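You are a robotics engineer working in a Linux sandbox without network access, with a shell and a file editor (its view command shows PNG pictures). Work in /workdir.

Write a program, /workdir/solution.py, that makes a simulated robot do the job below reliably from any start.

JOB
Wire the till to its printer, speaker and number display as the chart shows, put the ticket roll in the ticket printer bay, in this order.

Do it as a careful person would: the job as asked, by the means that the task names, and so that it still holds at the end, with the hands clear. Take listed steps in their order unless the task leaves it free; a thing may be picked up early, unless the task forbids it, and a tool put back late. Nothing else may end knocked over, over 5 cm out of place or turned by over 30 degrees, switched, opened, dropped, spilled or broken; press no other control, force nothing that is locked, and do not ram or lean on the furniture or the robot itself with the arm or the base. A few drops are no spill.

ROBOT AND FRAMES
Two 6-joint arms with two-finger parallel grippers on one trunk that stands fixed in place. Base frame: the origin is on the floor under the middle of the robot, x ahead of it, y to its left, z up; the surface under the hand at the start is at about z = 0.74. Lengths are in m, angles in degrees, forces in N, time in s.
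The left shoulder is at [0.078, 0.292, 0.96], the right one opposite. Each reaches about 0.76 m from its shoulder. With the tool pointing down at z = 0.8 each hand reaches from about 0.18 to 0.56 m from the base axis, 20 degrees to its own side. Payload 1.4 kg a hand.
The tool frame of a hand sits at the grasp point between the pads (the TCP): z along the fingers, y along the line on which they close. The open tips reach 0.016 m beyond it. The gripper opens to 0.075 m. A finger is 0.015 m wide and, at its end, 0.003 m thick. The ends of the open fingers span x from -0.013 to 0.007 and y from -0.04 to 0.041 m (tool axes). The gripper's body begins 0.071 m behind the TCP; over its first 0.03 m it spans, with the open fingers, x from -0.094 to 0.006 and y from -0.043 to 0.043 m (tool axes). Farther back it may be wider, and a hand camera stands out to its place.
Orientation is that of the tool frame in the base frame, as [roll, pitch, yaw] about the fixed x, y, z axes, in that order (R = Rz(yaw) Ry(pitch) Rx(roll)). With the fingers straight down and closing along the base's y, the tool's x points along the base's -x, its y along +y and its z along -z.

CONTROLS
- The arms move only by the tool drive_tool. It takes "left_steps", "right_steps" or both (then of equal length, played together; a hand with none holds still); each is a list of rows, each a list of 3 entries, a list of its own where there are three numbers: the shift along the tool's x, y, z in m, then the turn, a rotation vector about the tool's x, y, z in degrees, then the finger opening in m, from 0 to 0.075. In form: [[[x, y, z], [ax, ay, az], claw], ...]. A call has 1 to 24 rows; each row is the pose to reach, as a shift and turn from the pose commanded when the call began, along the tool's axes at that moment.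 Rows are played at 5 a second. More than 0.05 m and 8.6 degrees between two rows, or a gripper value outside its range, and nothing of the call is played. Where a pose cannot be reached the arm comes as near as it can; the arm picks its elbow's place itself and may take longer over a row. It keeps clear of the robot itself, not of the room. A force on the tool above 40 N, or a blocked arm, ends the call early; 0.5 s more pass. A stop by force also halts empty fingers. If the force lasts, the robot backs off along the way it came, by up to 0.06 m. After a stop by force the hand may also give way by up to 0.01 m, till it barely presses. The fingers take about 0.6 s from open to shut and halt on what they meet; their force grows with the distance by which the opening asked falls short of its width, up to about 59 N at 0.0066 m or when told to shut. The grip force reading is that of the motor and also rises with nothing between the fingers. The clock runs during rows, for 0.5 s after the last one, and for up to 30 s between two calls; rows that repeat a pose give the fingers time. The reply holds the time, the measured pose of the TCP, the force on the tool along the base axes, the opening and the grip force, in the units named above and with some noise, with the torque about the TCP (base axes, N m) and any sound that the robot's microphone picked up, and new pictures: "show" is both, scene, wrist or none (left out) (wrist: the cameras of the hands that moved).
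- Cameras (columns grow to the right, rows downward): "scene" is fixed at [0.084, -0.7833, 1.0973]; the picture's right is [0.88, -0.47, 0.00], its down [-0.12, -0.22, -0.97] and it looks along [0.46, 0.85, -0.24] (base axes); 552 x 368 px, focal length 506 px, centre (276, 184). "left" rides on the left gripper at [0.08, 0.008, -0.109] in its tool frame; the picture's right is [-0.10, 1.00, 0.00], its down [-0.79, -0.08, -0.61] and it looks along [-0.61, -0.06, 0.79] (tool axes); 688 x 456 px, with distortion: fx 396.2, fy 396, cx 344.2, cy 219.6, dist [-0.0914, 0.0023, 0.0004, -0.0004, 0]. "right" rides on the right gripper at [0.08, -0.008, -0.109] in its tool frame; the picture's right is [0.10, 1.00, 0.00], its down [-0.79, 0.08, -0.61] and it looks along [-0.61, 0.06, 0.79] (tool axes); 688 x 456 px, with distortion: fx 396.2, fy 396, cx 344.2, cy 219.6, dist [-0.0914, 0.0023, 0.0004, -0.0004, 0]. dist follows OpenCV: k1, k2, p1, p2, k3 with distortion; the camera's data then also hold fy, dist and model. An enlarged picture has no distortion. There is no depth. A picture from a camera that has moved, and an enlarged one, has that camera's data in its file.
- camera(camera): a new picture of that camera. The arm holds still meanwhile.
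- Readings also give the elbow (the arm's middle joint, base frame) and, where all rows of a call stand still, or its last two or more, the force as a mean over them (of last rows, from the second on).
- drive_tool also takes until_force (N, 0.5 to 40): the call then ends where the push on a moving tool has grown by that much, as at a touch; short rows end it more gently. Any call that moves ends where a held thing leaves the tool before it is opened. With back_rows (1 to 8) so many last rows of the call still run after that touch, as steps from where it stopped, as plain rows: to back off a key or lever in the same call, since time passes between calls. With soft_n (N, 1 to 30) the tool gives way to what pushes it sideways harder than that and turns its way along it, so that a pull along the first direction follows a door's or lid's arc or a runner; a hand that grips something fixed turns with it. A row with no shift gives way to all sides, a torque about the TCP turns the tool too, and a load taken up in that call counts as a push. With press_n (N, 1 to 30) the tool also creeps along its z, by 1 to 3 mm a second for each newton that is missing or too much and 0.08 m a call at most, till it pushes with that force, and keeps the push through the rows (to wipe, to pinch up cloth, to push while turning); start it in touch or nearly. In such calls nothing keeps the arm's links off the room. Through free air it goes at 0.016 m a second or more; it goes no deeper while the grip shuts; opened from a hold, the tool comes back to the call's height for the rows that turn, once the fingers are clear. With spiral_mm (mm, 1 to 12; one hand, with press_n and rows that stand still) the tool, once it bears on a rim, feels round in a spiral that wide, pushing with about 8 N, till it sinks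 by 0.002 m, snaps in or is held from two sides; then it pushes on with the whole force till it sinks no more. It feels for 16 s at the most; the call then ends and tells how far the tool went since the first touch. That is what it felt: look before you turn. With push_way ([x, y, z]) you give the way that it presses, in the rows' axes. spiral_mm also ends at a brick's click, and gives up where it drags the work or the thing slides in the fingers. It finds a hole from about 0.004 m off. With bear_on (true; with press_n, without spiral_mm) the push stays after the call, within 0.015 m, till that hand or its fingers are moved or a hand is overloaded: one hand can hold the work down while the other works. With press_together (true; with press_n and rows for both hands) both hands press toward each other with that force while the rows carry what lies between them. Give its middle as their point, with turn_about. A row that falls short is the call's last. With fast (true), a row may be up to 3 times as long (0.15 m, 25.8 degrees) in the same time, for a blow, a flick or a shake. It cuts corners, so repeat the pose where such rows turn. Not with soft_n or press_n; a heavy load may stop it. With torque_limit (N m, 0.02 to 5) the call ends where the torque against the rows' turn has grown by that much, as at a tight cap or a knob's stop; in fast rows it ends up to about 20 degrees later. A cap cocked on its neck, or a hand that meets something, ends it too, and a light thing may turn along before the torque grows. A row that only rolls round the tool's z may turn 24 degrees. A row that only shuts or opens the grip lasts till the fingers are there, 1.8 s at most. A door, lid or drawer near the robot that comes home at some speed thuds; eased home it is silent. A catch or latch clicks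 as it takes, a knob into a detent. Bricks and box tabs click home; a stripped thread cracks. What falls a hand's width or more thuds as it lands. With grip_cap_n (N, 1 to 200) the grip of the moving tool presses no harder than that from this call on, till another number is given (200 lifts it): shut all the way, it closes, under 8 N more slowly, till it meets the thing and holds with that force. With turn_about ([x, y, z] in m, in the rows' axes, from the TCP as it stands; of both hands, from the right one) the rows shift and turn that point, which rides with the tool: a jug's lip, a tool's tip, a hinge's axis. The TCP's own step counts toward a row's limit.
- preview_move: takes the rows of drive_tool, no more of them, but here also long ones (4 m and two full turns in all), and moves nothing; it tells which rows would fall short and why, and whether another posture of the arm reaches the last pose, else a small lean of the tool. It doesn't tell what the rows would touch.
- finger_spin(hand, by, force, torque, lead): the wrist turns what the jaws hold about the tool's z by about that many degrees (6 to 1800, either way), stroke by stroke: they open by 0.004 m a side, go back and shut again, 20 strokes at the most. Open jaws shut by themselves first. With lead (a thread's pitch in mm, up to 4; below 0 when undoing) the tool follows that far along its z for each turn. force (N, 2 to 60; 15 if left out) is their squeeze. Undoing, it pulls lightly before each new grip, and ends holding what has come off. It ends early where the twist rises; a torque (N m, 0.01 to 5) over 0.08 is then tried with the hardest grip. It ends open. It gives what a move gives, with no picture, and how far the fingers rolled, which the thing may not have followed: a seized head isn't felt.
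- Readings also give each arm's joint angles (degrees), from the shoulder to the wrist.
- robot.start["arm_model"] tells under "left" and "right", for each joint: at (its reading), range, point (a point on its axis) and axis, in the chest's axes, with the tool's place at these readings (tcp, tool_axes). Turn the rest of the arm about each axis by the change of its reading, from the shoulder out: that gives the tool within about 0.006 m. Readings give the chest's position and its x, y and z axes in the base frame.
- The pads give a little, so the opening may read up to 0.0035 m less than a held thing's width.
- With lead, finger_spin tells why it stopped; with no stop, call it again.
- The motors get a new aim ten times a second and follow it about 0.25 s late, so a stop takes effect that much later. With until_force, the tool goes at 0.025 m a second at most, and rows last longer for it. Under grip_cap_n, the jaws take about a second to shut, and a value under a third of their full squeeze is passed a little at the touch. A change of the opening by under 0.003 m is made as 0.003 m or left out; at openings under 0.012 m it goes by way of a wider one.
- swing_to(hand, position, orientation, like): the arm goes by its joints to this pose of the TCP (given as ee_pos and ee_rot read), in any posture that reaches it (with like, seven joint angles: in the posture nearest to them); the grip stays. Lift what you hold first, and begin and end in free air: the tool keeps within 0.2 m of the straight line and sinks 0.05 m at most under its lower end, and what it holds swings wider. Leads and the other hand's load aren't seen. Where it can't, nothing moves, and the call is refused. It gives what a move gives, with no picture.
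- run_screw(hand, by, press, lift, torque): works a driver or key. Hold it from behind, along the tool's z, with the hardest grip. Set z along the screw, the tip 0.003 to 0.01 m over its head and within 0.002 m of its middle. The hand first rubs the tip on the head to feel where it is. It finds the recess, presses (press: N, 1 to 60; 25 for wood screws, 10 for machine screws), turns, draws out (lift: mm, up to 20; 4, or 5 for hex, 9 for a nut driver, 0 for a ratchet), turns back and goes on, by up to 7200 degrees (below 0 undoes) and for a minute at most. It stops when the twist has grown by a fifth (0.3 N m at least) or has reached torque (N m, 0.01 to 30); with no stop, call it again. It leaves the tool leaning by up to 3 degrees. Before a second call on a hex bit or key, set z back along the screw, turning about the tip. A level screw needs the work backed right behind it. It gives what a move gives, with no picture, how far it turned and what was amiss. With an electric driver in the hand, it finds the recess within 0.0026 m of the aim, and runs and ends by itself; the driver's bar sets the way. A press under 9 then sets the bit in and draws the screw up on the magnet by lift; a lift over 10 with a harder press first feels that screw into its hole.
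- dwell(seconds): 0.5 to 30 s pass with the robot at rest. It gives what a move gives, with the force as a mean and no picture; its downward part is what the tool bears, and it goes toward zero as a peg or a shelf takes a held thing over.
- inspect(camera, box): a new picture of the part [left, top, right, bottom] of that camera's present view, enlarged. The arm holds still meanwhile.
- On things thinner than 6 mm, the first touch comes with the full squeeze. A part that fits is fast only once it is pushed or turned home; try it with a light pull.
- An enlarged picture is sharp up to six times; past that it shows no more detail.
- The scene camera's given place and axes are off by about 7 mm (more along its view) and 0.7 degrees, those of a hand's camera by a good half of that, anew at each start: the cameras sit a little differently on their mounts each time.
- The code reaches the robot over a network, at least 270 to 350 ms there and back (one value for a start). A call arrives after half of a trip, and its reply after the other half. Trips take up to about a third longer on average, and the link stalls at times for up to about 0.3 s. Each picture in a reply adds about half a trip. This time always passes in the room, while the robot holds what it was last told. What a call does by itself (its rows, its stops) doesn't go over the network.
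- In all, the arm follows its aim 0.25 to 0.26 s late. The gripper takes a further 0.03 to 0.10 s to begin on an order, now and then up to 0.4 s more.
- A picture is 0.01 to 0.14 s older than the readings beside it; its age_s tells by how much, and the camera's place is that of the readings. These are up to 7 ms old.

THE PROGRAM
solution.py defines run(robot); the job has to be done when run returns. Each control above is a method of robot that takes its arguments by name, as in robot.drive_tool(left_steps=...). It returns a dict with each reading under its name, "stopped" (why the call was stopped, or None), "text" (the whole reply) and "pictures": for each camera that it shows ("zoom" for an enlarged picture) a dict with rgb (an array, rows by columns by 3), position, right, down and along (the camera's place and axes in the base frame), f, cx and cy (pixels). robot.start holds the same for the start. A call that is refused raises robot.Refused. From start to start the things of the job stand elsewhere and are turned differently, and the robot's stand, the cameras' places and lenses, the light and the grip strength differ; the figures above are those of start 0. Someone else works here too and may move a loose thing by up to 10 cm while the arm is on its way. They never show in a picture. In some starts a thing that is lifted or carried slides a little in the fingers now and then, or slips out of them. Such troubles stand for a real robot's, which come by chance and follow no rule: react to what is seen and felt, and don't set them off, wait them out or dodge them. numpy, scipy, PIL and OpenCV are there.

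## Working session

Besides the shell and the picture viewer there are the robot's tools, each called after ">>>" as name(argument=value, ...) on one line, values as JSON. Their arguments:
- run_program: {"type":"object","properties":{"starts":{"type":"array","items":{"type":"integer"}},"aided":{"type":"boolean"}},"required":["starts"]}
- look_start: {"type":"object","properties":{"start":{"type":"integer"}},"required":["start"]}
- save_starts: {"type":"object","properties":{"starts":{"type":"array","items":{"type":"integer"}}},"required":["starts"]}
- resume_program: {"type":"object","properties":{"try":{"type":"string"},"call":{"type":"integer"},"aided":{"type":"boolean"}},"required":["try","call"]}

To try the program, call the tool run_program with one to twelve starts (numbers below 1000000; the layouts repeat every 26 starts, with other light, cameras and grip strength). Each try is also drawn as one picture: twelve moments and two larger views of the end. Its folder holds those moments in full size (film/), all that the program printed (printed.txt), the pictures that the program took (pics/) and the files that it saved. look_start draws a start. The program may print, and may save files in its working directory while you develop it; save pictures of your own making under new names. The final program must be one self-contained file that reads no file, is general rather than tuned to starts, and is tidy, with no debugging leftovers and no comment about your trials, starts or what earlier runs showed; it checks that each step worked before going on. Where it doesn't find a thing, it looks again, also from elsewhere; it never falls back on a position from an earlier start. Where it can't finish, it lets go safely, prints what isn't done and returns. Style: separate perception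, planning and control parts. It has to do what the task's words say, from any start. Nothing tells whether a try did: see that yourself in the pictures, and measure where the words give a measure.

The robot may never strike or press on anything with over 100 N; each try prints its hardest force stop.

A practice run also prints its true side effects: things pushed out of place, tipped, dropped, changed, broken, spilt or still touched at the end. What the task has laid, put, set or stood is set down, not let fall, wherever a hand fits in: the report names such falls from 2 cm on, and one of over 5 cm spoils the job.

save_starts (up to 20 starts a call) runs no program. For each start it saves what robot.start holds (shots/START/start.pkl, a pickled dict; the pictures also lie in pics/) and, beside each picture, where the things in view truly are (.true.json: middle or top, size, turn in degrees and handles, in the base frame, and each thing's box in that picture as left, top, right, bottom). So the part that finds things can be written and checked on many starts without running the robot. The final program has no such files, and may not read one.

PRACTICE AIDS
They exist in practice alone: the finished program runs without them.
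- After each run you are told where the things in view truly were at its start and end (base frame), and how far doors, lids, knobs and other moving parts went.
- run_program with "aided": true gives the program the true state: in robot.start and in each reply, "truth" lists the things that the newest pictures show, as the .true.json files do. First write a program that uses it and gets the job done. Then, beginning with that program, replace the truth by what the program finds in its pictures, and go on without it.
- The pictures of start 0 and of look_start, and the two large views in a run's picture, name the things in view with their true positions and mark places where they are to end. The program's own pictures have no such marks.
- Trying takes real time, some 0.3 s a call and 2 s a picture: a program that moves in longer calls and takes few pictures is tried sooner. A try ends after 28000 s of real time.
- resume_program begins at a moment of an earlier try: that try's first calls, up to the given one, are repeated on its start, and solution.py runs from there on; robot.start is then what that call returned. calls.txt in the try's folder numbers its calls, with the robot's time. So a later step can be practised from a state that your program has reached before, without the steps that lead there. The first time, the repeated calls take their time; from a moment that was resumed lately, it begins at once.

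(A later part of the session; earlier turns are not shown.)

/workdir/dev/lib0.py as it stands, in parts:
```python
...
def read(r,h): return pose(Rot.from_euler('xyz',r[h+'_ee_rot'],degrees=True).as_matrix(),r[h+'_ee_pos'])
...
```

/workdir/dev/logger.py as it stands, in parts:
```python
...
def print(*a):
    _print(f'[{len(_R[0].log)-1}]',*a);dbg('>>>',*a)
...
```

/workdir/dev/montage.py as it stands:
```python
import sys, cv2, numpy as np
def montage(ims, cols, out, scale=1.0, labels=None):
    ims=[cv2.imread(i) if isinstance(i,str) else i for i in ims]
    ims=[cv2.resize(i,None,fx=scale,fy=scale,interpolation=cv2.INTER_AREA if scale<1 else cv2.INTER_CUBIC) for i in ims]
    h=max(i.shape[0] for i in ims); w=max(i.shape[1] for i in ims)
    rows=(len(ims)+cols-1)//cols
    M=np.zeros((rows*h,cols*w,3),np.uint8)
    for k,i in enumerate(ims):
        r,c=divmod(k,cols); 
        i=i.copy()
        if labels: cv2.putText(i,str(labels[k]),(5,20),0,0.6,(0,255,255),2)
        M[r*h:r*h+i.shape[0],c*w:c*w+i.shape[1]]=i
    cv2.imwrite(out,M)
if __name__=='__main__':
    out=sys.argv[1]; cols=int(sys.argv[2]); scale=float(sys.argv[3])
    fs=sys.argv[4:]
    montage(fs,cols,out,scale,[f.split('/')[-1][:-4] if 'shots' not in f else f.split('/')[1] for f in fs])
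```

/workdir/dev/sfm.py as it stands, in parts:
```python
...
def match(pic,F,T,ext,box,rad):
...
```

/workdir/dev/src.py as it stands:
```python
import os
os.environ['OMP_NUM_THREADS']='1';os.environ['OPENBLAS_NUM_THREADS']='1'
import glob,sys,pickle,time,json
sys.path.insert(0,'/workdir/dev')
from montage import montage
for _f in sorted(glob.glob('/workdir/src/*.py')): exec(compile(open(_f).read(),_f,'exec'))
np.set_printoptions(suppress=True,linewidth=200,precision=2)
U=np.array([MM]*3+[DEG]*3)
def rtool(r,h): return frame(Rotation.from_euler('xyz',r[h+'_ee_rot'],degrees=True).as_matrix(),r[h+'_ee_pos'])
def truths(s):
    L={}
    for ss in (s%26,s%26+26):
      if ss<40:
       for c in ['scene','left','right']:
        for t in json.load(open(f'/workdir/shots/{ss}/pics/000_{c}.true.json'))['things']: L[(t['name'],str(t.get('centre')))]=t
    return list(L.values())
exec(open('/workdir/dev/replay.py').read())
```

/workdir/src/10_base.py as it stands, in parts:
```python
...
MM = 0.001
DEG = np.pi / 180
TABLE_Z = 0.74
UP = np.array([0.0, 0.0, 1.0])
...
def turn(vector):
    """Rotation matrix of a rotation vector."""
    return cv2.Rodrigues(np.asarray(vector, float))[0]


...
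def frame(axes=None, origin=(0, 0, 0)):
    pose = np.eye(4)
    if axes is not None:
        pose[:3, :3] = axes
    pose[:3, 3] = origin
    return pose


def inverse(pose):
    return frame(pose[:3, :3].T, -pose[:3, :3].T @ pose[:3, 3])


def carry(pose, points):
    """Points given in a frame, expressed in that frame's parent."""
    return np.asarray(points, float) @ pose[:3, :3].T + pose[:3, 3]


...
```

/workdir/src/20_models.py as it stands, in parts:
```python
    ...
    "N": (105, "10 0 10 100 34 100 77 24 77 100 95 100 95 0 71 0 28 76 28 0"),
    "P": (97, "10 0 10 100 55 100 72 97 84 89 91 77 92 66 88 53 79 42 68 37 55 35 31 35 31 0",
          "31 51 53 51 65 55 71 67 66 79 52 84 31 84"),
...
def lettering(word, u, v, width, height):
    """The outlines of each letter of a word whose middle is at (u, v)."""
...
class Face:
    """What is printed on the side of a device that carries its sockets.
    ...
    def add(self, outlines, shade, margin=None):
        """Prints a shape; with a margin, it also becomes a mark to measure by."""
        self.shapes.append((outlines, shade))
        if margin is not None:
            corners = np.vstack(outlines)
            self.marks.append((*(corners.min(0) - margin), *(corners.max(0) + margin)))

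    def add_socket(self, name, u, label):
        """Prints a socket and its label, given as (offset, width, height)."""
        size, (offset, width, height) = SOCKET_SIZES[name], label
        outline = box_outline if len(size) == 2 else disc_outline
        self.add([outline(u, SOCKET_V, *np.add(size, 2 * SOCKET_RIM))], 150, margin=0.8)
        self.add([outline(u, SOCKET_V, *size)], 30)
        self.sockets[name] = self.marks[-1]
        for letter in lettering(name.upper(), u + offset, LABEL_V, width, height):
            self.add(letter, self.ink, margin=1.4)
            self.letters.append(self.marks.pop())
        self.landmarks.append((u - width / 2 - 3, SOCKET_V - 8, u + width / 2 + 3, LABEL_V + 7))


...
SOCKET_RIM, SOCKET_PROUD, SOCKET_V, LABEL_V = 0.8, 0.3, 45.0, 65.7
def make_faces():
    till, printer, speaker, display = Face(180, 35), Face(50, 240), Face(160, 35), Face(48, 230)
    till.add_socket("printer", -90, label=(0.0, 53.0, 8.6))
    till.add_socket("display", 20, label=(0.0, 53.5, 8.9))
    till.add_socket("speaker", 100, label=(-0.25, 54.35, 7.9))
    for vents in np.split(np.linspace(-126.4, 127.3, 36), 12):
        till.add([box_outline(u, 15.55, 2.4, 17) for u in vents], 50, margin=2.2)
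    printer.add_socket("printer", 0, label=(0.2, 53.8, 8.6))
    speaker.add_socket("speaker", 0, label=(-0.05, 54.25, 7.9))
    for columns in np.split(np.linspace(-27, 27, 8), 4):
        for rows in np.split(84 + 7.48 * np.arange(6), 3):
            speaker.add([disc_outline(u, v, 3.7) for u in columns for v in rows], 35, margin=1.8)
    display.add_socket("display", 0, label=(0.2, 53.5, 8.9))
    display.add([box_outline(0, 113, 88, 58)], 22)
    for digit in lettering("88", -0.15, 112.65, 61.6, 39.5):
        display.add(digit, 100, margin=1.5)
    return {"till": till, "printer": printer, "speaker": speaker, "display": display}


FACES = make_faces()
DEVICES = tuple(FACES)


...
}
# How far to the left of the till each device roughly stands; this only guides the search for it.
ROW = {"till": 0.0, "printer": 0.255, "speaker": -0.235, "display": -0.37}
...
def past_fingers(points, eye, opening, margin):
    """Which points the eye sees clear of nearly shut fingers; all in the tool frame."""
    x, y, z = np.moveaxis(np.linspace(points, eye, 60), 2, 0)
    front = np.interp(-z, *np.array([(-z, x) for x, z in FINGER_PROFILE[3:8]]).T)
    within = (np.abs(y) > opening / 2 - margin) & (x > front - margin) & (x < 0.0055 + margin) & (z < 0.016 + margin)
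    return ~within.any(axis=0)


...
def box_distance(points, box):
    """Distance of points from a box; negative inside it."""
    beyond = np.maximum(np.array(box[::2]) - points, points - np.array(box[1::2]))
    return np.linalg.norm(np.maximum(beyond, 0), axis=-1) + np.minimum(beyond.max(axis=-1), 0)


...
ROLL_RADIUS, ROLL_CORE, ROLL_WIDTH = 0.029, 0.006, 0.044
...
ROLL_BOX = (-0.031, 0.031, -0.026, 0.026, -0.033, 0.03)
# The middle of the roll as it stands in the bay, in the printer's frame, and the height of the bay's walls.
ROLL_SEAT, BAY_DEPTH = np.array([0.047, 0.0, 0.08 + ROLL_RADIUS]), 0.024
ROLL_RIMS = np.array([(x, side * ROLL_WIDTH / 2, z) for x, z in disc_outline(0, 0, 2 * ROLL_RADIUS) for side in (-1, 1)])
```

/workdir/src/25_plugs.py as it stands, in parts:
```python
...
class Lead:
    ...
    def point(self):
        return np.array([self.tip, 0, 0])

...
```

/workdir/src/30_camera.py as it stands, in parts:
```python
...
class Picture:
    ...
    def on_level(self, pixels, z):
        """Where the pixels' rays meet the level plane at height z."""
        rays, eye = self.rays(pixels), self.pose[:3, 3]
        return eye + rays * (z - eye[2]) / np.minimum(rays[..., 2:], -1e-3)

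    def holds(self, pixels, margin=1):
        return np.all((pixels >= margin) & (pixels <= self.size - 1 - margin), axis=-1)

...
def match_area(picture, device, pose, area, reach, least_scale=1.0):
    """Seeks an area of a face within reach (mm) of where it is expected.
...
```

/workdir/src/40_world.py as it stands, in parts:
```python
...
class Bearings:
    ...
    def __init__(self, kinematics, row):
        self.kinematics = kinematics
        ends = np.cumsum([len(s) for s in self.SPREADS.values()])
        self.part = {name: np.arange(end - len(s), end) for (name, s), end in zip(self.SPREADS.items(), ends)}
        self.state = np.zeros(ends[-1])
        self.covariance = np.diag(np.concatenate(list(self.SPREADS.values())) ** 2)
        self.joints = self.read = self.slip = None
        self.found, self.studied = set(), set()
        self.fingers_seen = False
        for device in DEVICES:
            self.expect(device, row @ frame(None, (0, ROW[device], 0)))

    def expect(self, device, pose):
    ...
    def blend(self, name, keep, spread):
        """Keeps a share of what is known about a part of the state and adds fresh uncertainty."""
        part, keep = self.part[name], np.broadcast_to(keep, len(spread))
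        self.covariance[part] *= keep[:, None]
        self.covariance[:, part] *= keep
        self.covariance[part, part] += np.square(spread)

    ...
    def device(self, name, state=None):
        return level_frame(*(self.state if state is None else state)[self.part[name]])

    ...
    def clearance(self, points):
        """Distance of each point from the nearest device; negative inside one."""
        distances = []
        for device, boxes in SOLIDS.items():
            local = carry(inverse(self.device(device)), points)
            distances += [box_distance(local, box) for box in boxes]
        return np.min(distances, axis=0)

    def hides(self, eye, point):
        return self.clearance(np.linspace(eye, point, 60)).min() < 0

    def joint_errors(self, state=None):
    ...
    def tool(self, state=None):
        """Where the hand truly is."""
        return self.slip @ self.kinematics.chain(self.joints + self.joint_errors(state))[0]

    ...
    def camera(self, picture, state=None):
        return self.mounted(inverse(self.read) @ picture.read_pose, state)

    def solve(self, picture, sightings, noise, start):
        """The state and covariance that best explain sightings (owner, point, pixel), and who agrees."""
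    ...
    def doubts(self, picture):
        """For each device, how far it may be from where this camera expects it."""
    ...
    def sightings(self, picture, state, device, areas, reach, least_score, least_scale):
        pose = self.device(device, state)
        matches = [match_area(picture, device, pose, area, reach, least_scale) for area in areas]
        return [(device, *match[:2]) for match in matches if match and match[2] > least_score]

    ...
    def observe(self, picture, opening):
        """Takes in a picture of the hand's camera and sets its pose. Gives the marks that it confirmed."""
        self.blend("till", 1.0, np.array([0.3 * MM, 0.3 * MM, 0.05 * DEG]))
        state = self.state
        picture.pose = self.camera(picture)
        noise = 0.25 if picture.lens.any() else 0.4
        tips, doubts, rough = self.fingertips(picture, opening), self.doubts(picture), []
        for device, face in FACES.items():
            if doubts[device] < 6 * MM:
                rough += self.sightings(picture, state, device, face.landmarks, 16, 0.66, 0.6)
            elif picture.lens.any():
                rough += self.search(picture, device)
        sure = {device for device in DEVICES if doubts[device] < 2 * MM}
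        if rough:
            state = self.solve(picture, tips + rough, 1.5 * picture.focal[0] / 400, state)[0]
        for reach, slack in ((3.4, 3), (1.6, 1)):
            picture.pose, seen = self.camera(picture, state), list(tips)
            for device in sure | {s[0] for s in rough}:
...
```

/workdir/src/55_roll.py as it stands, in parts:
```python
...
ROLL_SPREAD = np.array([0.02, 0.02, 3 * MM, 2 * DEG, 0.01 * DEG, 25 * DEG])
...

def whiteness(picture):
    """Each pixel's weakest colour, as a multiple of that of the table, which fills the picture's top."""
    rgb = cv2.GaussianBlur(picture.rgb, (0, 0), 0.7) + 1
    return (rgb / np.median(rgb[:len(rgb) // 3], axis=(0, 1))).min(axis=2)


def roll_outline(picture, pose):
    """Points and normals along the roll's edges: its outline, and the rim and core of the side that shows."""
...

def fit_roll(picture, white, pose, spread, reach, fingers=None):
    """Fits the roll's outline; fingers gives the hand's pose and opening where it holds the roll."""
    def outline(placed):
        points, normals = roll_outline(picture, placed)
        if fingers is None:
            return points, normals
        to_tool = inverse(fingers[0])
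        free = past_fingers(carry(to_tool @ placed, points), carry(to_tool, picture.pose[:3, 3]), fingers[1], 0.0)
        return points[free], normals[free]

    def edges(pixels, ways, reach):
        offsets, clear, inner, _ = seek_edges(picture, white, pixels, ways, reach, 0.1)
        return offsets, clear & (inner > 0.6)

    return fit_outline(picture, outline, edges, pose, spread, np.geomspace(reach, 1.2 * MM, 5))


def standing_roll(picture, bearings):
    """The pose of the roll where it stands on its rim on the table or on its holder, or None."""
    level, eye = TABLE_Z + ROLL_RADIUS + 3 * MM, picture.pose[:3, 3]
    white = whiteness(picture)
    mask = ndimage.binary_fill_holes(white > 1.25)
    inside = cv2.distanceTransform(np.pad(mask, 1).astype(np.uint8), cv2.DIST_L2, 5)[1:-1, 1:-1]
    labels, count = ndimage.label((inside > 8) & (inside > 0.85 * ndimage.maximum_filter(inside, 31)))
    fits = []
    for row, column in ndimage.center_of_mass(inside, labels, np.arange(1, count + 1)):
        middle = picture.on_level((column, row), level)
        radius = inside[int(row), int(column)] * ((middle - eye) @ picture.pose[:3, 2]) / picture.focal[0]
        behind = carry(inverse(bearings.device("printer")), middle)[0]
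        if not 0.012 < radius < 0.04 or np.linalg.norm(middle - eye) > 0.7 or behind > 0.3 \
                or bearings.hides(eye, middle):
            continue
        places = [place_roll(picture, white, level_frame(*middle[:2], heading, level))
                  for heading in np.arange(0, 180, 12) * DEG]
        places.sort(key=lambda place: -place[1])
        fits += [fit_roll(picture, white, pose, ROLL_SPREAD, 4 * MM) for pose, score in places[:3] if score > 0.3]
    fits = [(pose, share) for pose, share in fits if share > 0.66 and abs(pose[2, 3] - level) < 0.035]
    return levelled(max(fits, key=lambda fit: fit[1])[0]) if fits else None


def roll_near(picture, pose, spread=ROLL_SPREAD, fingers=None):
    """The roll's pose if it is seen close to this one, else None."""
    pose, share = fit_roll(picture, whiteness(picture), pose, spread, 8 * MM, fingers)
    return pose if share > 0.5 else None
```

View /workdir/dev/m0.png

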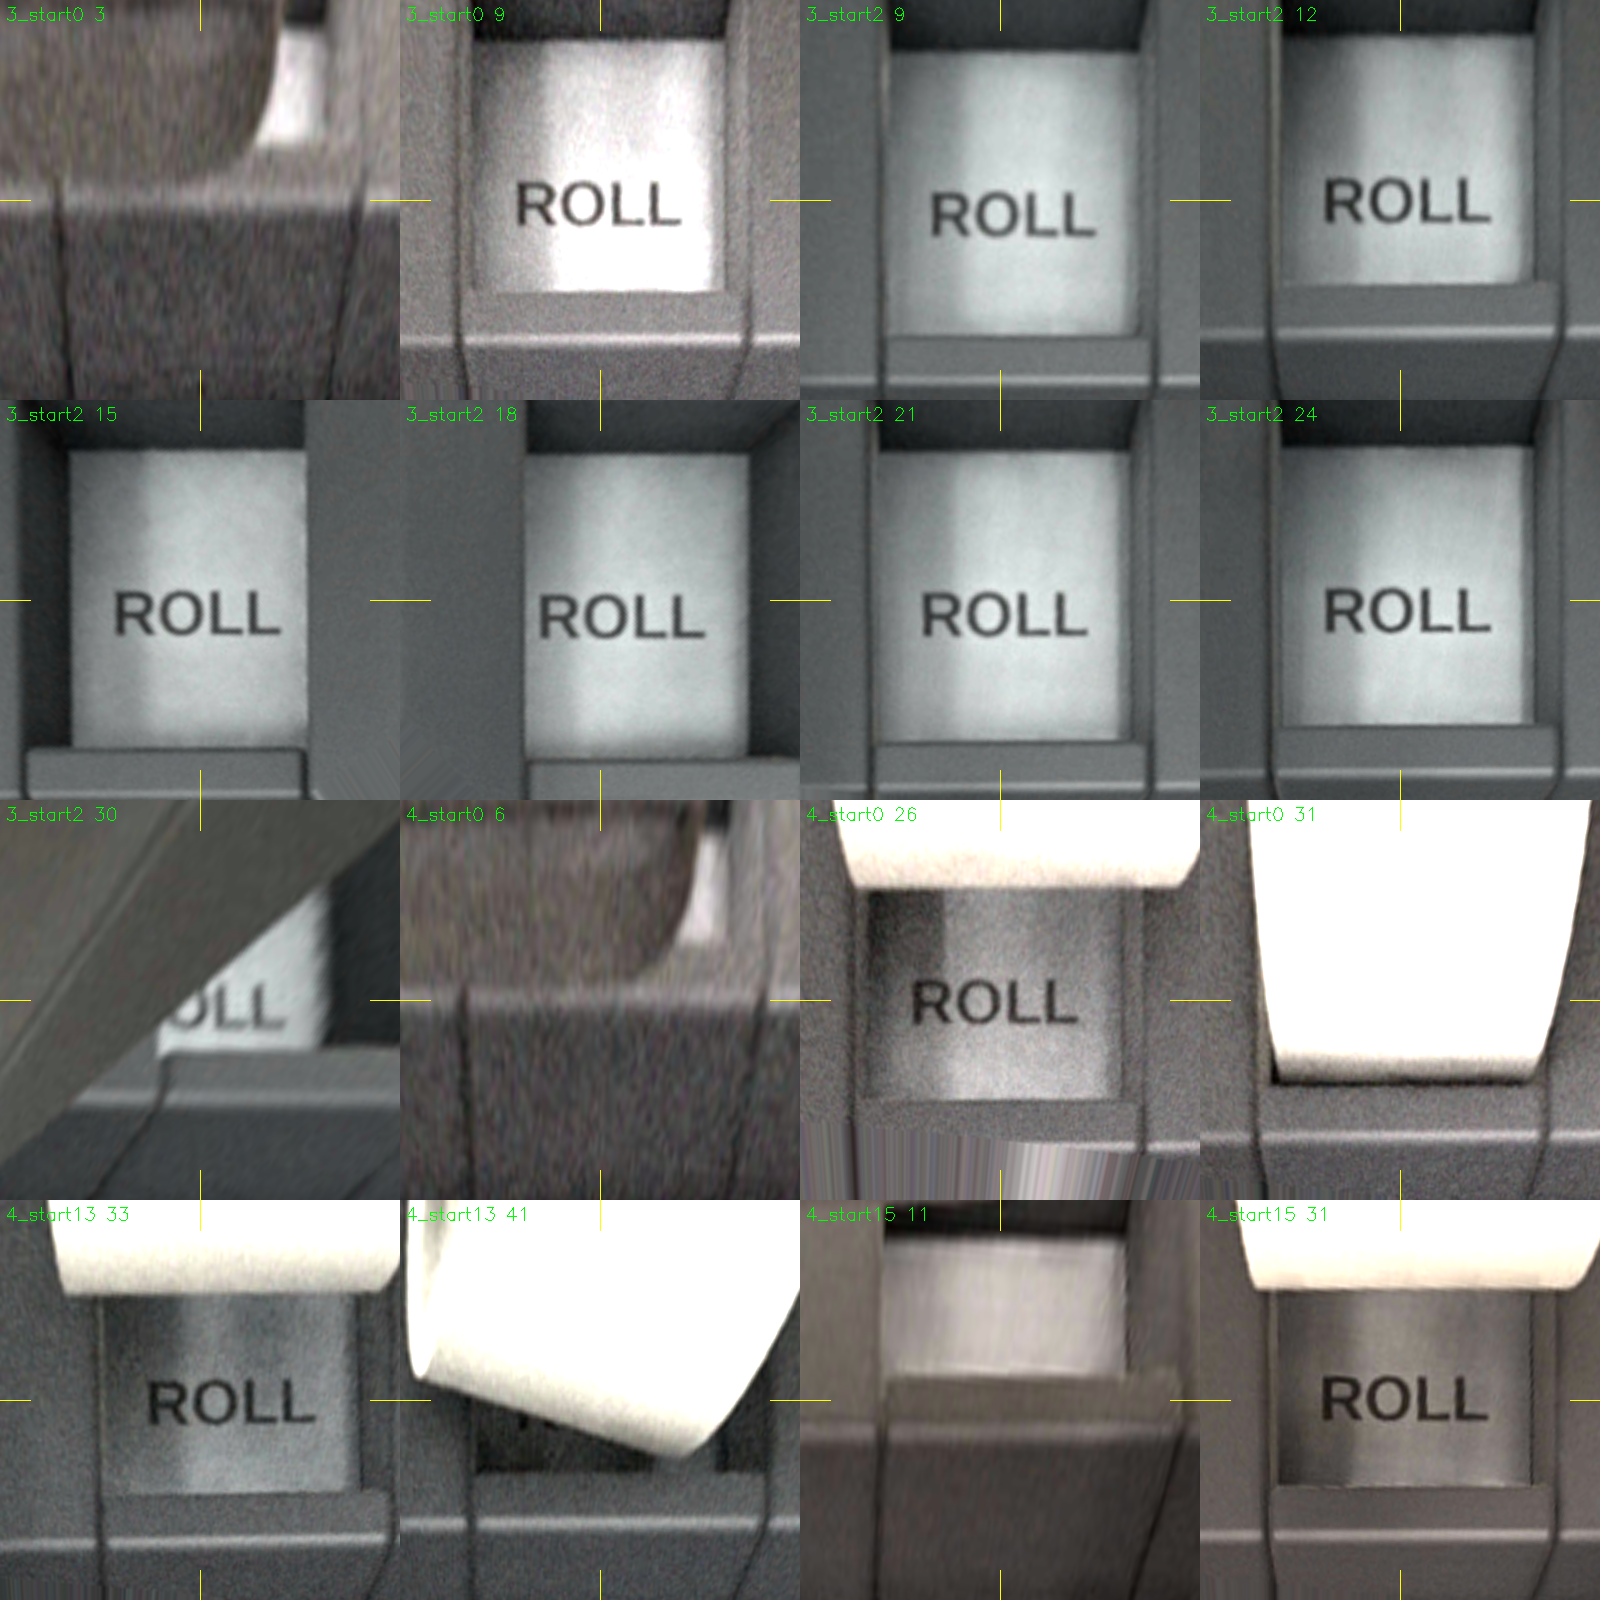

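```bash
cd /workdir && grep -E "roll near|standing \(|>>>" runs/014_start11/debug.txt | cut -c1-150 | head -14; grep -E "roll near|standing|>>>|device" runs/014_start22/debug.txt | cut -c1-150 | head -8; F=$(grep "roll near" runs/014_start11/debug.txt | head -5 | sed 's/\[\([0-9]*\)\].*/\1/' | xargs printf "runs/014_start11/v%04d.jpg "); G=$(grep "standing (" runs/014_start22/debug.txt | head -1 | sed 's/\[\([0-9]*\)\].*/\1/' | xargs printf "runs/014_start22/v%04d.jpg "); python dev/montage.py dev/m0.png 3 0.75 $F $G
```

```text
[3]   standing (552,473,769.4,h83) [([0.554, 0.474, 0.773], -10.0, 2)]
[12]   standing (561,483,775.8,h81) [([0.554, 0.474, 0.773], -10.0, 2)]
[16]   roll near (562,482,775.5,h81) [-0.9 -1.3 -0.4 -0.7  0.  -0.5] 0.65 [([0.554, 0.474, 0.773], -10.0, 2)]
[18]   roll near (561,484,775.1,h81) [ 1.7  1.3 -0.4 -0.6 -0.   0.3] 0.51 [([0.554, 0.474, 0.773], -10.0, 2)]
[20]   roll near (562,485,774.2,h80) [ 1.5 -0.7 -0.9 -1.2  0.  -1.6] 0.40 [([0.554, 0.474, 0.773], -10.0, 2)]
[20] >>> Trying again, as the roll is not between the fingers.
[26]   standing (560,482,774.6,h81) [([0.554, 0.474, 0.773], -10.0, 2)]
[30]   roll near (562,482,775.5,h81) [ 0.6 -2.   0.8 -0.4  0.  -0.3] 0.62 [([0.554, 0.474, 0.773], -10.0, 2)]
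[32]   roll near (561,483,775.4,h81) [ 1.   0.7 -0.  -0.7  0.  -0. ] 0.52 [([0.554, 0.474, 0.773], -10.0, 2)]
[34]   roll near (563,486,773.5,h78) [ 3.  -1.  -1.9 -1.9  0.  -3. ] 0.41 [([0.554, 0.474, 0.773], -10.0, 2)]
[34] >>> Trying again, as the roll is not between the fingers.
[40]   standing (559,483,774.6,h81) [([0.554, 0.474, 0.773], -10.0, 2)]
[44]   roll near (562,482,775.6,h81) [-0.4 -2.6  1.  -0.5  0.  -0.2] 0.65 [([0.554, 0.474, 0.773], -10.0, 2)]
[46]   roll near (561,483,776.0,h81) [ 0.9  0.7  0.4 -0.6  0.   0.2] 0.47 [([0.554, 0.474, 0.773], -10.0, 2)]
[5]   standing (669,85,772.6,h91) [([0.666, 0.086, 0.773], 0.0, 2)]
[8]  device (669,-17,740.0,h-45) off [ 0.   0.3  0.   0.9  0.5 -0.9] mount [-4.3 -2.9  0.8 -0.2 -0.1  0.4]
[11]   standing (665,86,773.0,h90) [([0.666, 0.086, 0.773], 0.0, 2)]
[11] >>> Trying again, as the left hand cannot take the roll.
[17]   standing (664,87,771.4,h90) [([0.666, 0.086, 0.773], 0.0, 2)]
[17] >>> Trying again, as the left hand cannot take the roll.
[23]   standing (664,87,771.6,h90) [([0.666, 0.086, 0.773], 0.0, 2)]
[23] >>> Trying again, as the left hand cannot take the roll.
```

View /workdir/dev/m0.png

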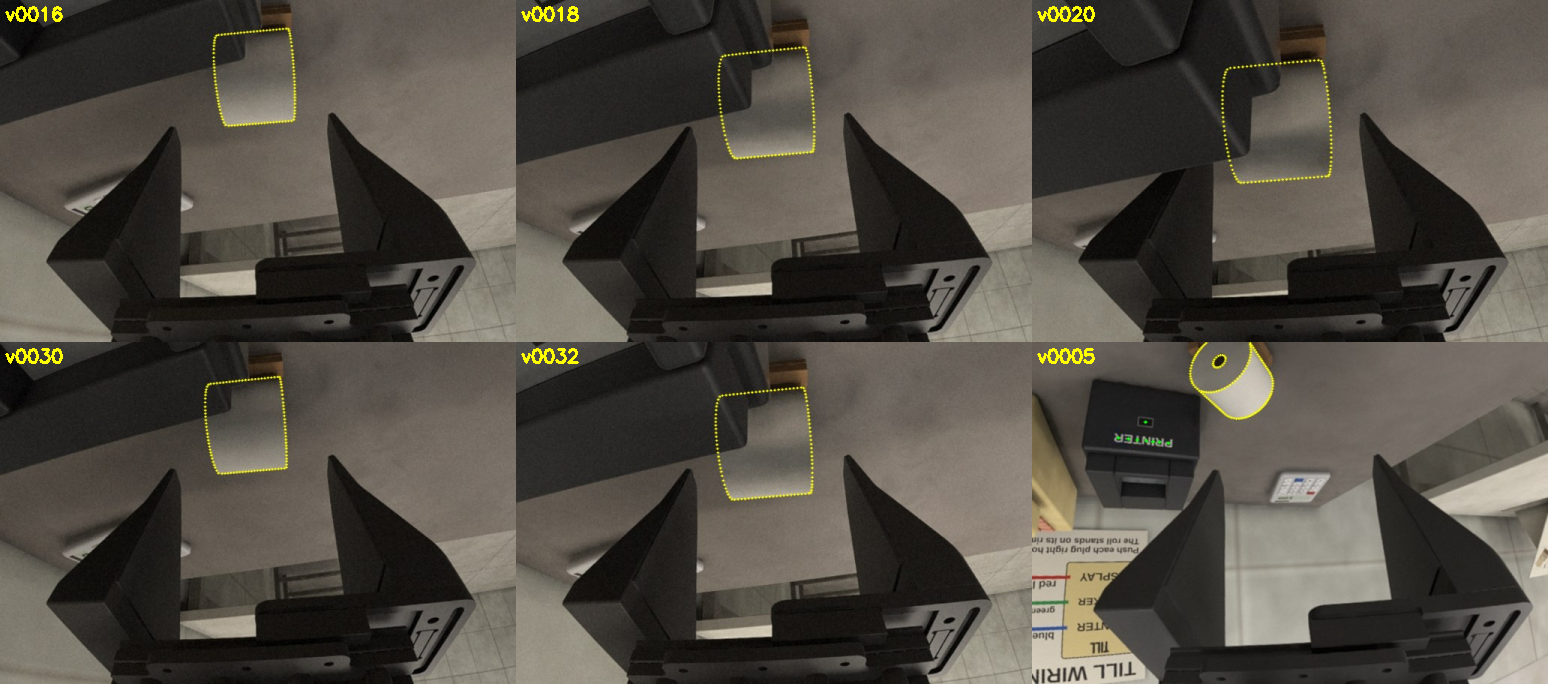

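```bash
cd /workdir && grep -hE "roll at|roll near" runs/014_start{0,15,24}/debug.txt | cut -c1-140 | grep -E "roll at|0.8[0-9]+\]"; tail -5 runs/014_start0/printed.txt; cat runs/012_start0/printed.txt | tail -20; python - <<'E'
exec(open('/workdir/dev/src.py').read())
for t in truths(22): print({k:v for k,v in t.items() if k!='box'})
E
```

```text
[26]   roll near (578,307,886.1,h180) [ 0.1  0.1 -0.6  0.1 -0.  -0.1] 0.74 [([0.584, 0.309, 0.885], -90.0, 4)]
[27]   roll at [-2.4  0.5 12.8] held [ 0.8  0.  20.7] w 0.0435 f [-0.6, 0.1, -0.2] tilt 25
[28]   roll at [0.4 0.1 0.6] held [ 0.8  0.  20.7] w 0.0435 f [3.0, -0.8, 7.4] tilt 25
[31]   roll near (576,307,850.9,h-1) [-1.3 -0.   1.9 -0.2  0.  -0.1] 0.75 [([0.582, 0.309, 0.849], -90.0, 8)]
[31]   roll near (523,406,885.4,h179) [-0.2 -0.2 -1.7 -0.1 -0.  -0.1] 0.74 [([0.53, 0.412, 0.885], -90.0, 3)]
[32]   roll at [-0.7 -0.6 12.6] held [ 0.4 -0.  20.5] w 0.0434 f [-0.6, 0.5, -0.5] tilt 25
[33]   roll at [-0.5 -0.1  0.1] held [ 0.4 -0.  20.5] w 0.0434 f [-1.1, 0.5, 3.2] tilt 25
[36]   roll near (522,407,848.9,h-1) [-2.2  1.4 -0.1 -0.4 -0.   0.2] 0.78 [([0.529, 0.41, 0.849], -90.0, 7)]
[28]   roll near (580,469,887.2,h-180) [ 0.2 -0.1 -0.7 -0.1  0.   0.1] 0.74 [([0.58, 0.464, 0.886], 90.0, 6)]
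[29]   roll at [-1.5  0.1  9.8] held [ 0.8 -0.  20.4] w 0.0434 f [4.4, 1.0, -0.5] tilt 25
[30]   roll at [-0.9 -0.6  0.8] held [ 0.8 -0.  20.4] w 0.0434 f [2.9, 1.7, 5.9] tilt 25
[33]   roll near (579,468,850.4,h0) [-2.9  1.6  1.4  0.1  0.   0.1] 0.75 [([0.58, 0.462, 0.849], 90.0, 8)]
[31] The roll stands in the bay.
[47] Trying again, as the left arm did not get there: stopped in row 7 (left hand): the arm was blocked; the commanded pose is now the measured one.
[83] Trying again, as the blue plug is held too short to go home.
[119] Trying again, as the blue plug is held too short to go home.
[180] Plugged the blue lead into the till.
[213] Trying again, as the blue plug is held too short to go home.
[249] Trying again, as the blue plug is held too short to go home.
[285] Trying again, as the blue plug is held too short to go home.
[321] Trying again, as the blue plug is held too short to go home.
[357] Trying again, as the blue plug is held too short to go home.
[412] Plugged the green lead into the till.
[458] Plugged the green lead into the speaker.
[505] Plugged the red lead into the till.
[551] Plugged the red lead into the display.
[553] real time 1188 cpu 59
{'name': 'blue lead', 'centre': [0.449, -0.008, 0.743], 'corners': [[0.547, 0.045, 0.746], [0.455, 0.063, 0.742], [0.402, -0.054, 0.742], [0.485, -0.113, 0.746]], 'top_z': 0.746}
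{'name': 'blue plug', 'centre': [0.507, -0.122, 0.746], 'size': [0.016, 0.012, 0.051], 'yaw': -111.0, 'tilt': 90, 'foot_top_z': [0.74, 0.752]}
{'name': 'blue plug', 'centre': [0.569, 0.036, 0.746], 'size': [0.016, 0.012, 0.051], 'yaw': -112.0, 'tilt': 90, 'foot_top_z': [0.74, 0.752]}
{'name': 'green lead', 'centre': [0.329, -0.13, 0.743], 'corners': [[0.402, -0.088, 0.746], [0.338, -0.076, 0.742], [0.299, -0.173, 0.742], [0.356, -0.21, 0.746]], 'top_z': 0.746}
{'name': 'green plug', 'centre': [0.424, -0.097, 0.746], 'size': [0.012, 0.012, 0.052], 'yaw': -110.0, 'tilt': 90, 'foot_top_z': [0.74, 0.752]}
{'name': 'green plug', 'centre': [0.379, -0.218, 0.746], 'size': [0.012, 0.012, 0.052], 'yaw': -110.0, 'tilt': 90, 'foot_top_z': [0.74, 0.752]}
{'name': 'red lead', 'centre': [0.303, -0.283, 0.743], 'corners': [[0.463, -0.157, 0.746], [0.351, -0.158, 0.743], [0.228, -0.372, 0.742], [0.363, -0.468, 0.746]], 'top_z': 0.749}
{'name': 'red plug', 'centre': [0.482, -0.167, 0.746], 'size': [0.012, 0.012, 0.048], 'yaw': -117.0, 'tilt': 90, 'foot_top_z': [0.74, 0.752]}
{'name': 'ticket roll', 'centre': [0.666, 0.086, 0.773], 'size': [0.044, 0.058, 0.058], 'yaw': 0.0, 'tilt': 2, 'foot_top_z': [0.743, 0.803]}
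{'name': 'ticket printer bay', 'top': [0.703, -0.052, 0.82], 'size': [0.05, 0.064], 'yaw': -135.0}
{'name': 'cream till', 'centre': [0.612, -0.343, 0.808], 'size': [0.29, 0.32, 0.135], 'yaw': -138.0, 'tilt': 0, 'foot_top_z': [0.74, 0.875]}
```

```bash
cd /workdir && grep -E "standing \(" runs/014_start*/debug.txt | cut -c1-150 | awk -F'[(,]' '{print}' | sed 's/runs.014_//' | cut -c1-110 | tail -22; python dev/montage.py dev/m0.png 3 0.7 runs/014_start13/v0066.jpg runs/014_start13/v0045.jpg runs/014_start13/v0008.jpg
```

```text
start11/debug.txt:[3]   standing (552,473,769.4,h83) [([0.554, 0.474, 0.773], -10.0, 2)]
start11/debug.txt:[12]   standing (561,483,775.8,h81) [([0.554, 0.474, 0.773], -10.0, 2)]
start11/debug.txt:[26]   standing (560,482,774.6,h81) [([0.554, 0.474, 0.773], -10.0, 2)]
start11/debug.txt:[40]   standing (559,483,774.6,h81) [([0.554, 0.474, 0.773], -10.0, 2)]
start11/debug.txt:[52]   standing (559,482,774.6,h81) [([0.554, 0.474, 0.773], -10.0, 2)]
start11/debug.txt:[66]   standing (559,483,774.7,h81) [([0.554, 0.474, 0.773], -10.0, 2)]
start13/debug.txt:[8]   standing (289,199,778.9,h71) [([0.276, 0.21, 0.773], -27.0, 2)]
start13/debug.txt:[17]   standing (274,226,773.5,h66) [([0.276, 0.21, 0.773], -27.0, 2)]
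start13/debug.txt:[66]   standing (642,106,774.8,h7) [([0.505, 0.178, 0.869], -109.0, 55)]
start13/debug.txt:[93]   standing (645,105,772.2,h7) [([0.505, 0.178, 0.869], -109.0, 55)]
start13/debug.txt:[102]   standing (689,439,763.4,h14) [([0.505, 0.178, 0.869], -109.0, 55)]
start13/debug.txt:[115]   standing (690,440,762.3,h14) [([0.505, 0.178, 0.869], -109.0, 55)]
start15/debug.txt:[8]   standing (380,667,781.3,h144) [([0.379, 0.65, 0.773], -125.0, 2)]
start15/debug.txt:[17]   standing (372,648,775.2,h144) [([0.379, 0.65, 0.773], -125.0, 2)]
start22/debug.txt:[5]   standing (669,85,772.6,h91) [([0.666, 0.086, 0.773], 0.0, 2)]
start22/debug.txt:[11]   standing (665,86,773.0,h90) [([0.666, 0.086, 0.773], 0.0, 2)]
start22/debug.txt:[17]   standing (664,87,771.4,h90) [([0.666, 0.086, 0.773], 0.0, 2)]
start22/debug.txt:[23]   standing (664,87,771.6,h90) [([0.666, 0.086, 0.773], 0.0, 2)]
start22/debug.txt:[29]   standing (664,87,771.5,h90) [([0.666, 0.086, 0.773], 0.0, 2)]
start22/debug.txt:[35]   standing (664,87,771.3,h90) [([0.666, 0.086, 0.773], 0.0, 2)]
start24/debug.txt:[5]   standing (482,392,780.0,h61) [([0.478, 0.389, 0.773], 151.0, 2)]
start24/debug.txt:[14]   standing (477,394,772.6,h61) [([0.478, 0.389, 0.773], 151.0, 2)]
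```

View /workdir/dev/m0.png

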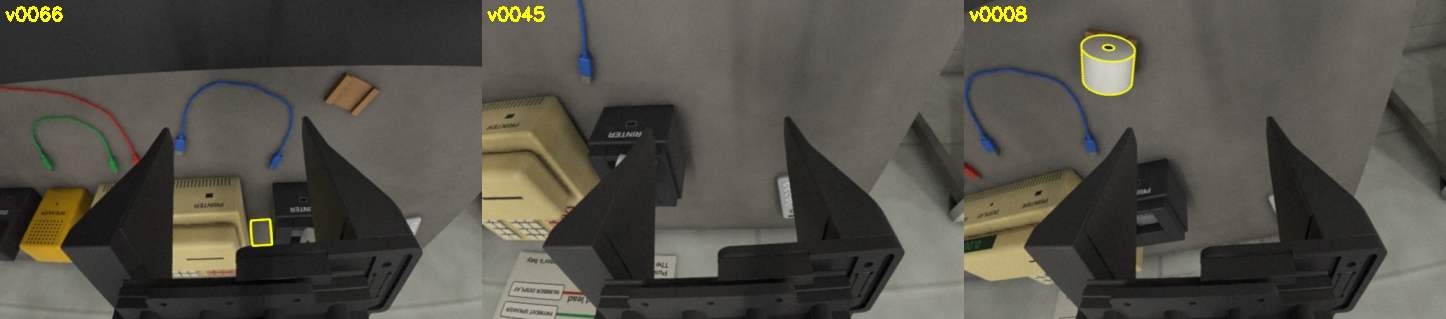

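```bash
cd /workdir && python - <<'E'
import re
def sub(f,a,b,n=1):
    s=open(f).read(); assert s.count(a)>=1,(f,a); open(f,'w').write(s.replace(a,b) if n==0 else s.replace(a,b,n))
m='src/20_models.py'
sub(m,'''    "P": (97,''','''    "O": (113, "6 50 10 72 22 90 38 99 56 101 75 99 91 90 103 72 107 50 103 28 91 10 75 1 56 -1 38 1 22 10 10 28",
          "27 50 30 33 40 20 56 15 73 20 83 33 86 50 83 67 73 80 56 85 40 80 30 67"),
    "P": (97,''')
sub(m,'''    def add_socket(self, name, u, label):''','''    def add_word(self, word, u, v, width, height):
        for letter in lettering(word, u, v, width, height):
            self.add(letter, self.ink, margin=1.4)
            self.letters.append(self.marks.pop())

    def add_socket(self, name, u, label):''')
sub(m,'''        for letter in lettering(name.upper(), u + offset, LABEL_V, width, height):
            self.add(letter, self.ink, margin=1.4)
            self.letters.append(self.marks.pop())
''','''        self.add_word(name.upper(), u + offset, LABEL_V, width, height)
''')
sub(m,'''    return {"till": till, "printer": printer, "speaker": speaker, "display": display}


FACES = make_faces()
DEVICES = tuple(FACES)
''','''    bay = Face(100, 30, landmarks=[(-19.0, -7.0, 19.0, 7.0)])
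    bay.add_word("ROLL", 0, 0, 33.2, 8.6)
    return {"till": till, "printer": printer, "speaker": speaker, "display": display, "bay": bay}


FACES = make_faces()
DEVICES = ("till", "printer", "speaker", "display")
''')
sub(m,'''# The middle of the roll as it stands in the bay, in the printer's frame, and the height of the bay's walls.
ROLL_SEAT, BAY_DEPTH = np.array([0.047, 0.0, 0.08 + ROLL_RADIUS]), 0.024
''','''# In the printer's frame: the bay's floor, as a face, and the middle of the roll as it stands there.
BAY_FLOOR, BAY_DEPTH = frame(turn([0, np.pi / 2, 0]), (0.0495, 0.0, 0.08)), 0.024
ROLL_SEAT = BAY_FLOOR[:3, 3] + ROLL_RADIUS * UP
''')
w='src/40_world.py'
sub(w,'''        for device, face in FACES.items():
            if doubts[device] < 6 * MM:
                rough += self.sightings(picture, state, device, face.landmarks, 16, 0.66, 0.6)''','''        for device in DEVICES:
            if doubts[device] < 6 * MM:
                rough += self.sightings(picture, state, device, FACES[device].landmarks, 16, 0.66, 0.6)''')
sub(w,'''    def hides(self, eye, point):
        return self.clearance(np.linspace(eye, point, 60)).min() < 0
''','''    def hides(self, eye, points):
        """Whether a device stands between the eye and each point."""
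        return self.clearance(np.linspace(eye + 0 * points, points, 60)).min(axis=0) < 0
''')
s=open(w).read()
s+='''
    def read_bay(self, picture):
        """Takes in the word on the floor of the printer's bay. Tells whether it was made out."""
        self.blend("printer", 1.0, np.array([2 * MM, 2 * MM, 0.5 * DEG]))
        state = self.state
        for areas, reach in ((FACES["bay"].landmarks, 14), (FACES["bay"].letters, 2.5)):
            picture.pose, floor = self.camera(picture, state), self.device("printer", state) @ BAY_FLOOR
            matches = [match_area(picture, "bay", floor, area, reach) for area in areas]
            seen = [("printer", carry(BAY_FLOOR, match[0]), match[1]) for match in matches if match and match[2] > 0.7]
            if 2 * len(seen) <= len(areas):
                picture.pose = self.camera(picture)
                return False
            state, covariance, _ = self.solve(picture, seen, 0.4, state)
        self.state, self.covariance = state, (covariance + covariance.T) / 2
        picture.pose = self.camera(picture)
        picture.marks += seen
        return True
'''
open(w,'w').write(s)

r='src/55_roll.py'
sub(r,'''def whiteness(picture):
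    """Each pixel's weakest colour, as a multiple of that of the table, which fills the picture's top."""
    rgb = cv2.GaussianBlur(picture.rgb, (0, 0), 0.7) + 1
    return (rgb / np.median(rgb[:len(rgb) // 3], axis=(0, 1))).min(axis=2)
''','''def whiteness(picture, bearings):
    """Each pixel's weakest colour, as a multiple of that of the table."""
    rgb = cv2.GaussianBlur(picture.rgb, (0, 0), 0.7) + 1
    pixels = np.mgrid[0:picture.size[0]:16, 0:picture.size[1] // 3:8].reshape(2, -1).T
    points = picture.on_level(pixels, TABLE_Z)
    bare = (box_distance(carry(inverse(bearings.device("printer")), points), TABLE_TOP) < 0) \\
        & ~bearings.hides(picture.pose[:3, 3], points)
    columns, rows = (pixels[bare] if bare.sum() > 40 else pixels).T
    return (rgb / np.median(rgb[rows, columns], axis=0)).min(axis=2)
''')
sub(r,'''def fit_roll(picture, white, pose, spread, reach, fingers=None):
    """Fits the roll's outline; fingers gives the hand's pose and opening where it holds the roll."""
    def outline(placed):
        points, normals = roll_outline(picture, placed)
        if fingers is None:
            return points, normals
        to_tool = inverse(fingers[0])
        free = past_fingers(carry(to_tool @ placed, points), carry(to_tool, picture.pose[:3, 3]), fingers[1], 0.0)
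        return points[free], normals[free]
''','''def fit_roll(picture, white, pose, spread, reach, shows=None):
    """Fits the roll's outline; shows(points) tells which points of it are not hidden."""
    def outline(placed):
        points, normals = roll_outline(picture, placed)
        free = np.ones(len(points), bool) if shows is None else shows(carry(placed, points))
        return (points[free], normals[free]) if free.sum() > 30 else (points, normals)
''')
sub(r,'white = whiteness(picture)\n','white = whiteness(picture, bearings)\n')
sub(r,'''        behind = carry(inverse(bearings.device("printer")), middle)[0]
        if not 0.012 < radius < 0.04 or np.linalg.norm(middle - eye) > 0.7 or behind > 0.3 \\
                or bearings.hides(eye, middle):
            continue''','''        off_table = box_distance(carry(inverse(bearings.device("printer")), middle), TABLE_TOP) > 0.05
        if not 0.012 < radius < 0.04 or np.linalg.norm(middle - eye) > 0.7 or off_table or bearings.hides(eye, middle):
            continue''')
s=open(r).read()
s=s[:s.index('def roll_near')]+'''def roll_near(picture, bearings, opening, pose, spread=ROLL_SPREAD):
    """The roll's pose if it is seen close to this one, else None."""
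    eye, to_tool = picture.pose[:3, 3], inverse(bearings.tool())

    def shows(points):
        return (picture.holds(picture.pixels(points), margin=4) & ~bearings.hides(eye, points)
                & past_fingers(carry(to_tool, points), carry(to_tool, eye), opening, 0.0))

    pose, share = fit_roll(picture, whiteness(picture, bearings), pose, spread, 8 * MM, shows)
    return pose if share > 0.5 else None
'''
open(r,'w').write(s)
sub(m,'''# How far to the left of the till''','''# The part of the table on which things may lie, in the printer's frame.
TABLE_TOP = (-0.27, 0.1, -0.75, 0.33, -0.01, 0.06)
# How far to the left of the till''')
E
grep -n "printer" src/20_models.py | head -20
```

```text
93:SOCKET_SIZES = {"printer": (12.6, 9.2), "speaker": (4.4,), "display": (6.4,)}
98:    till, printer, speaker, display = Face(180, 35), Face(50, 240), Face(160, 35), Face(48, 230)
99:    till.add_socket("printer", -90, label=(0.0, 53.0, 8.6))
104:    printer.add_socket("printer", 0, label=(0.2, 53.8, 8.6))
115:    return {"till": till, "printer": printer, "speaker": speaker, "display": display, "bay": bay}
119:DEVICES = ("till", "printer", "speaker", "display")
132:    "printer": [(0, 0.115, -0.0525, 0.0525, 0, 0.105)],
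136:# The part of the table on which things may lie, in the printer's frame.
139:ROW = {"till": 0.0, "printer": 0.255, "speaker": -0.235, "display": -0.37}
181:# In the printer's frame: the bay's floor, as a face, and the middle of the roll as it stands there.
```

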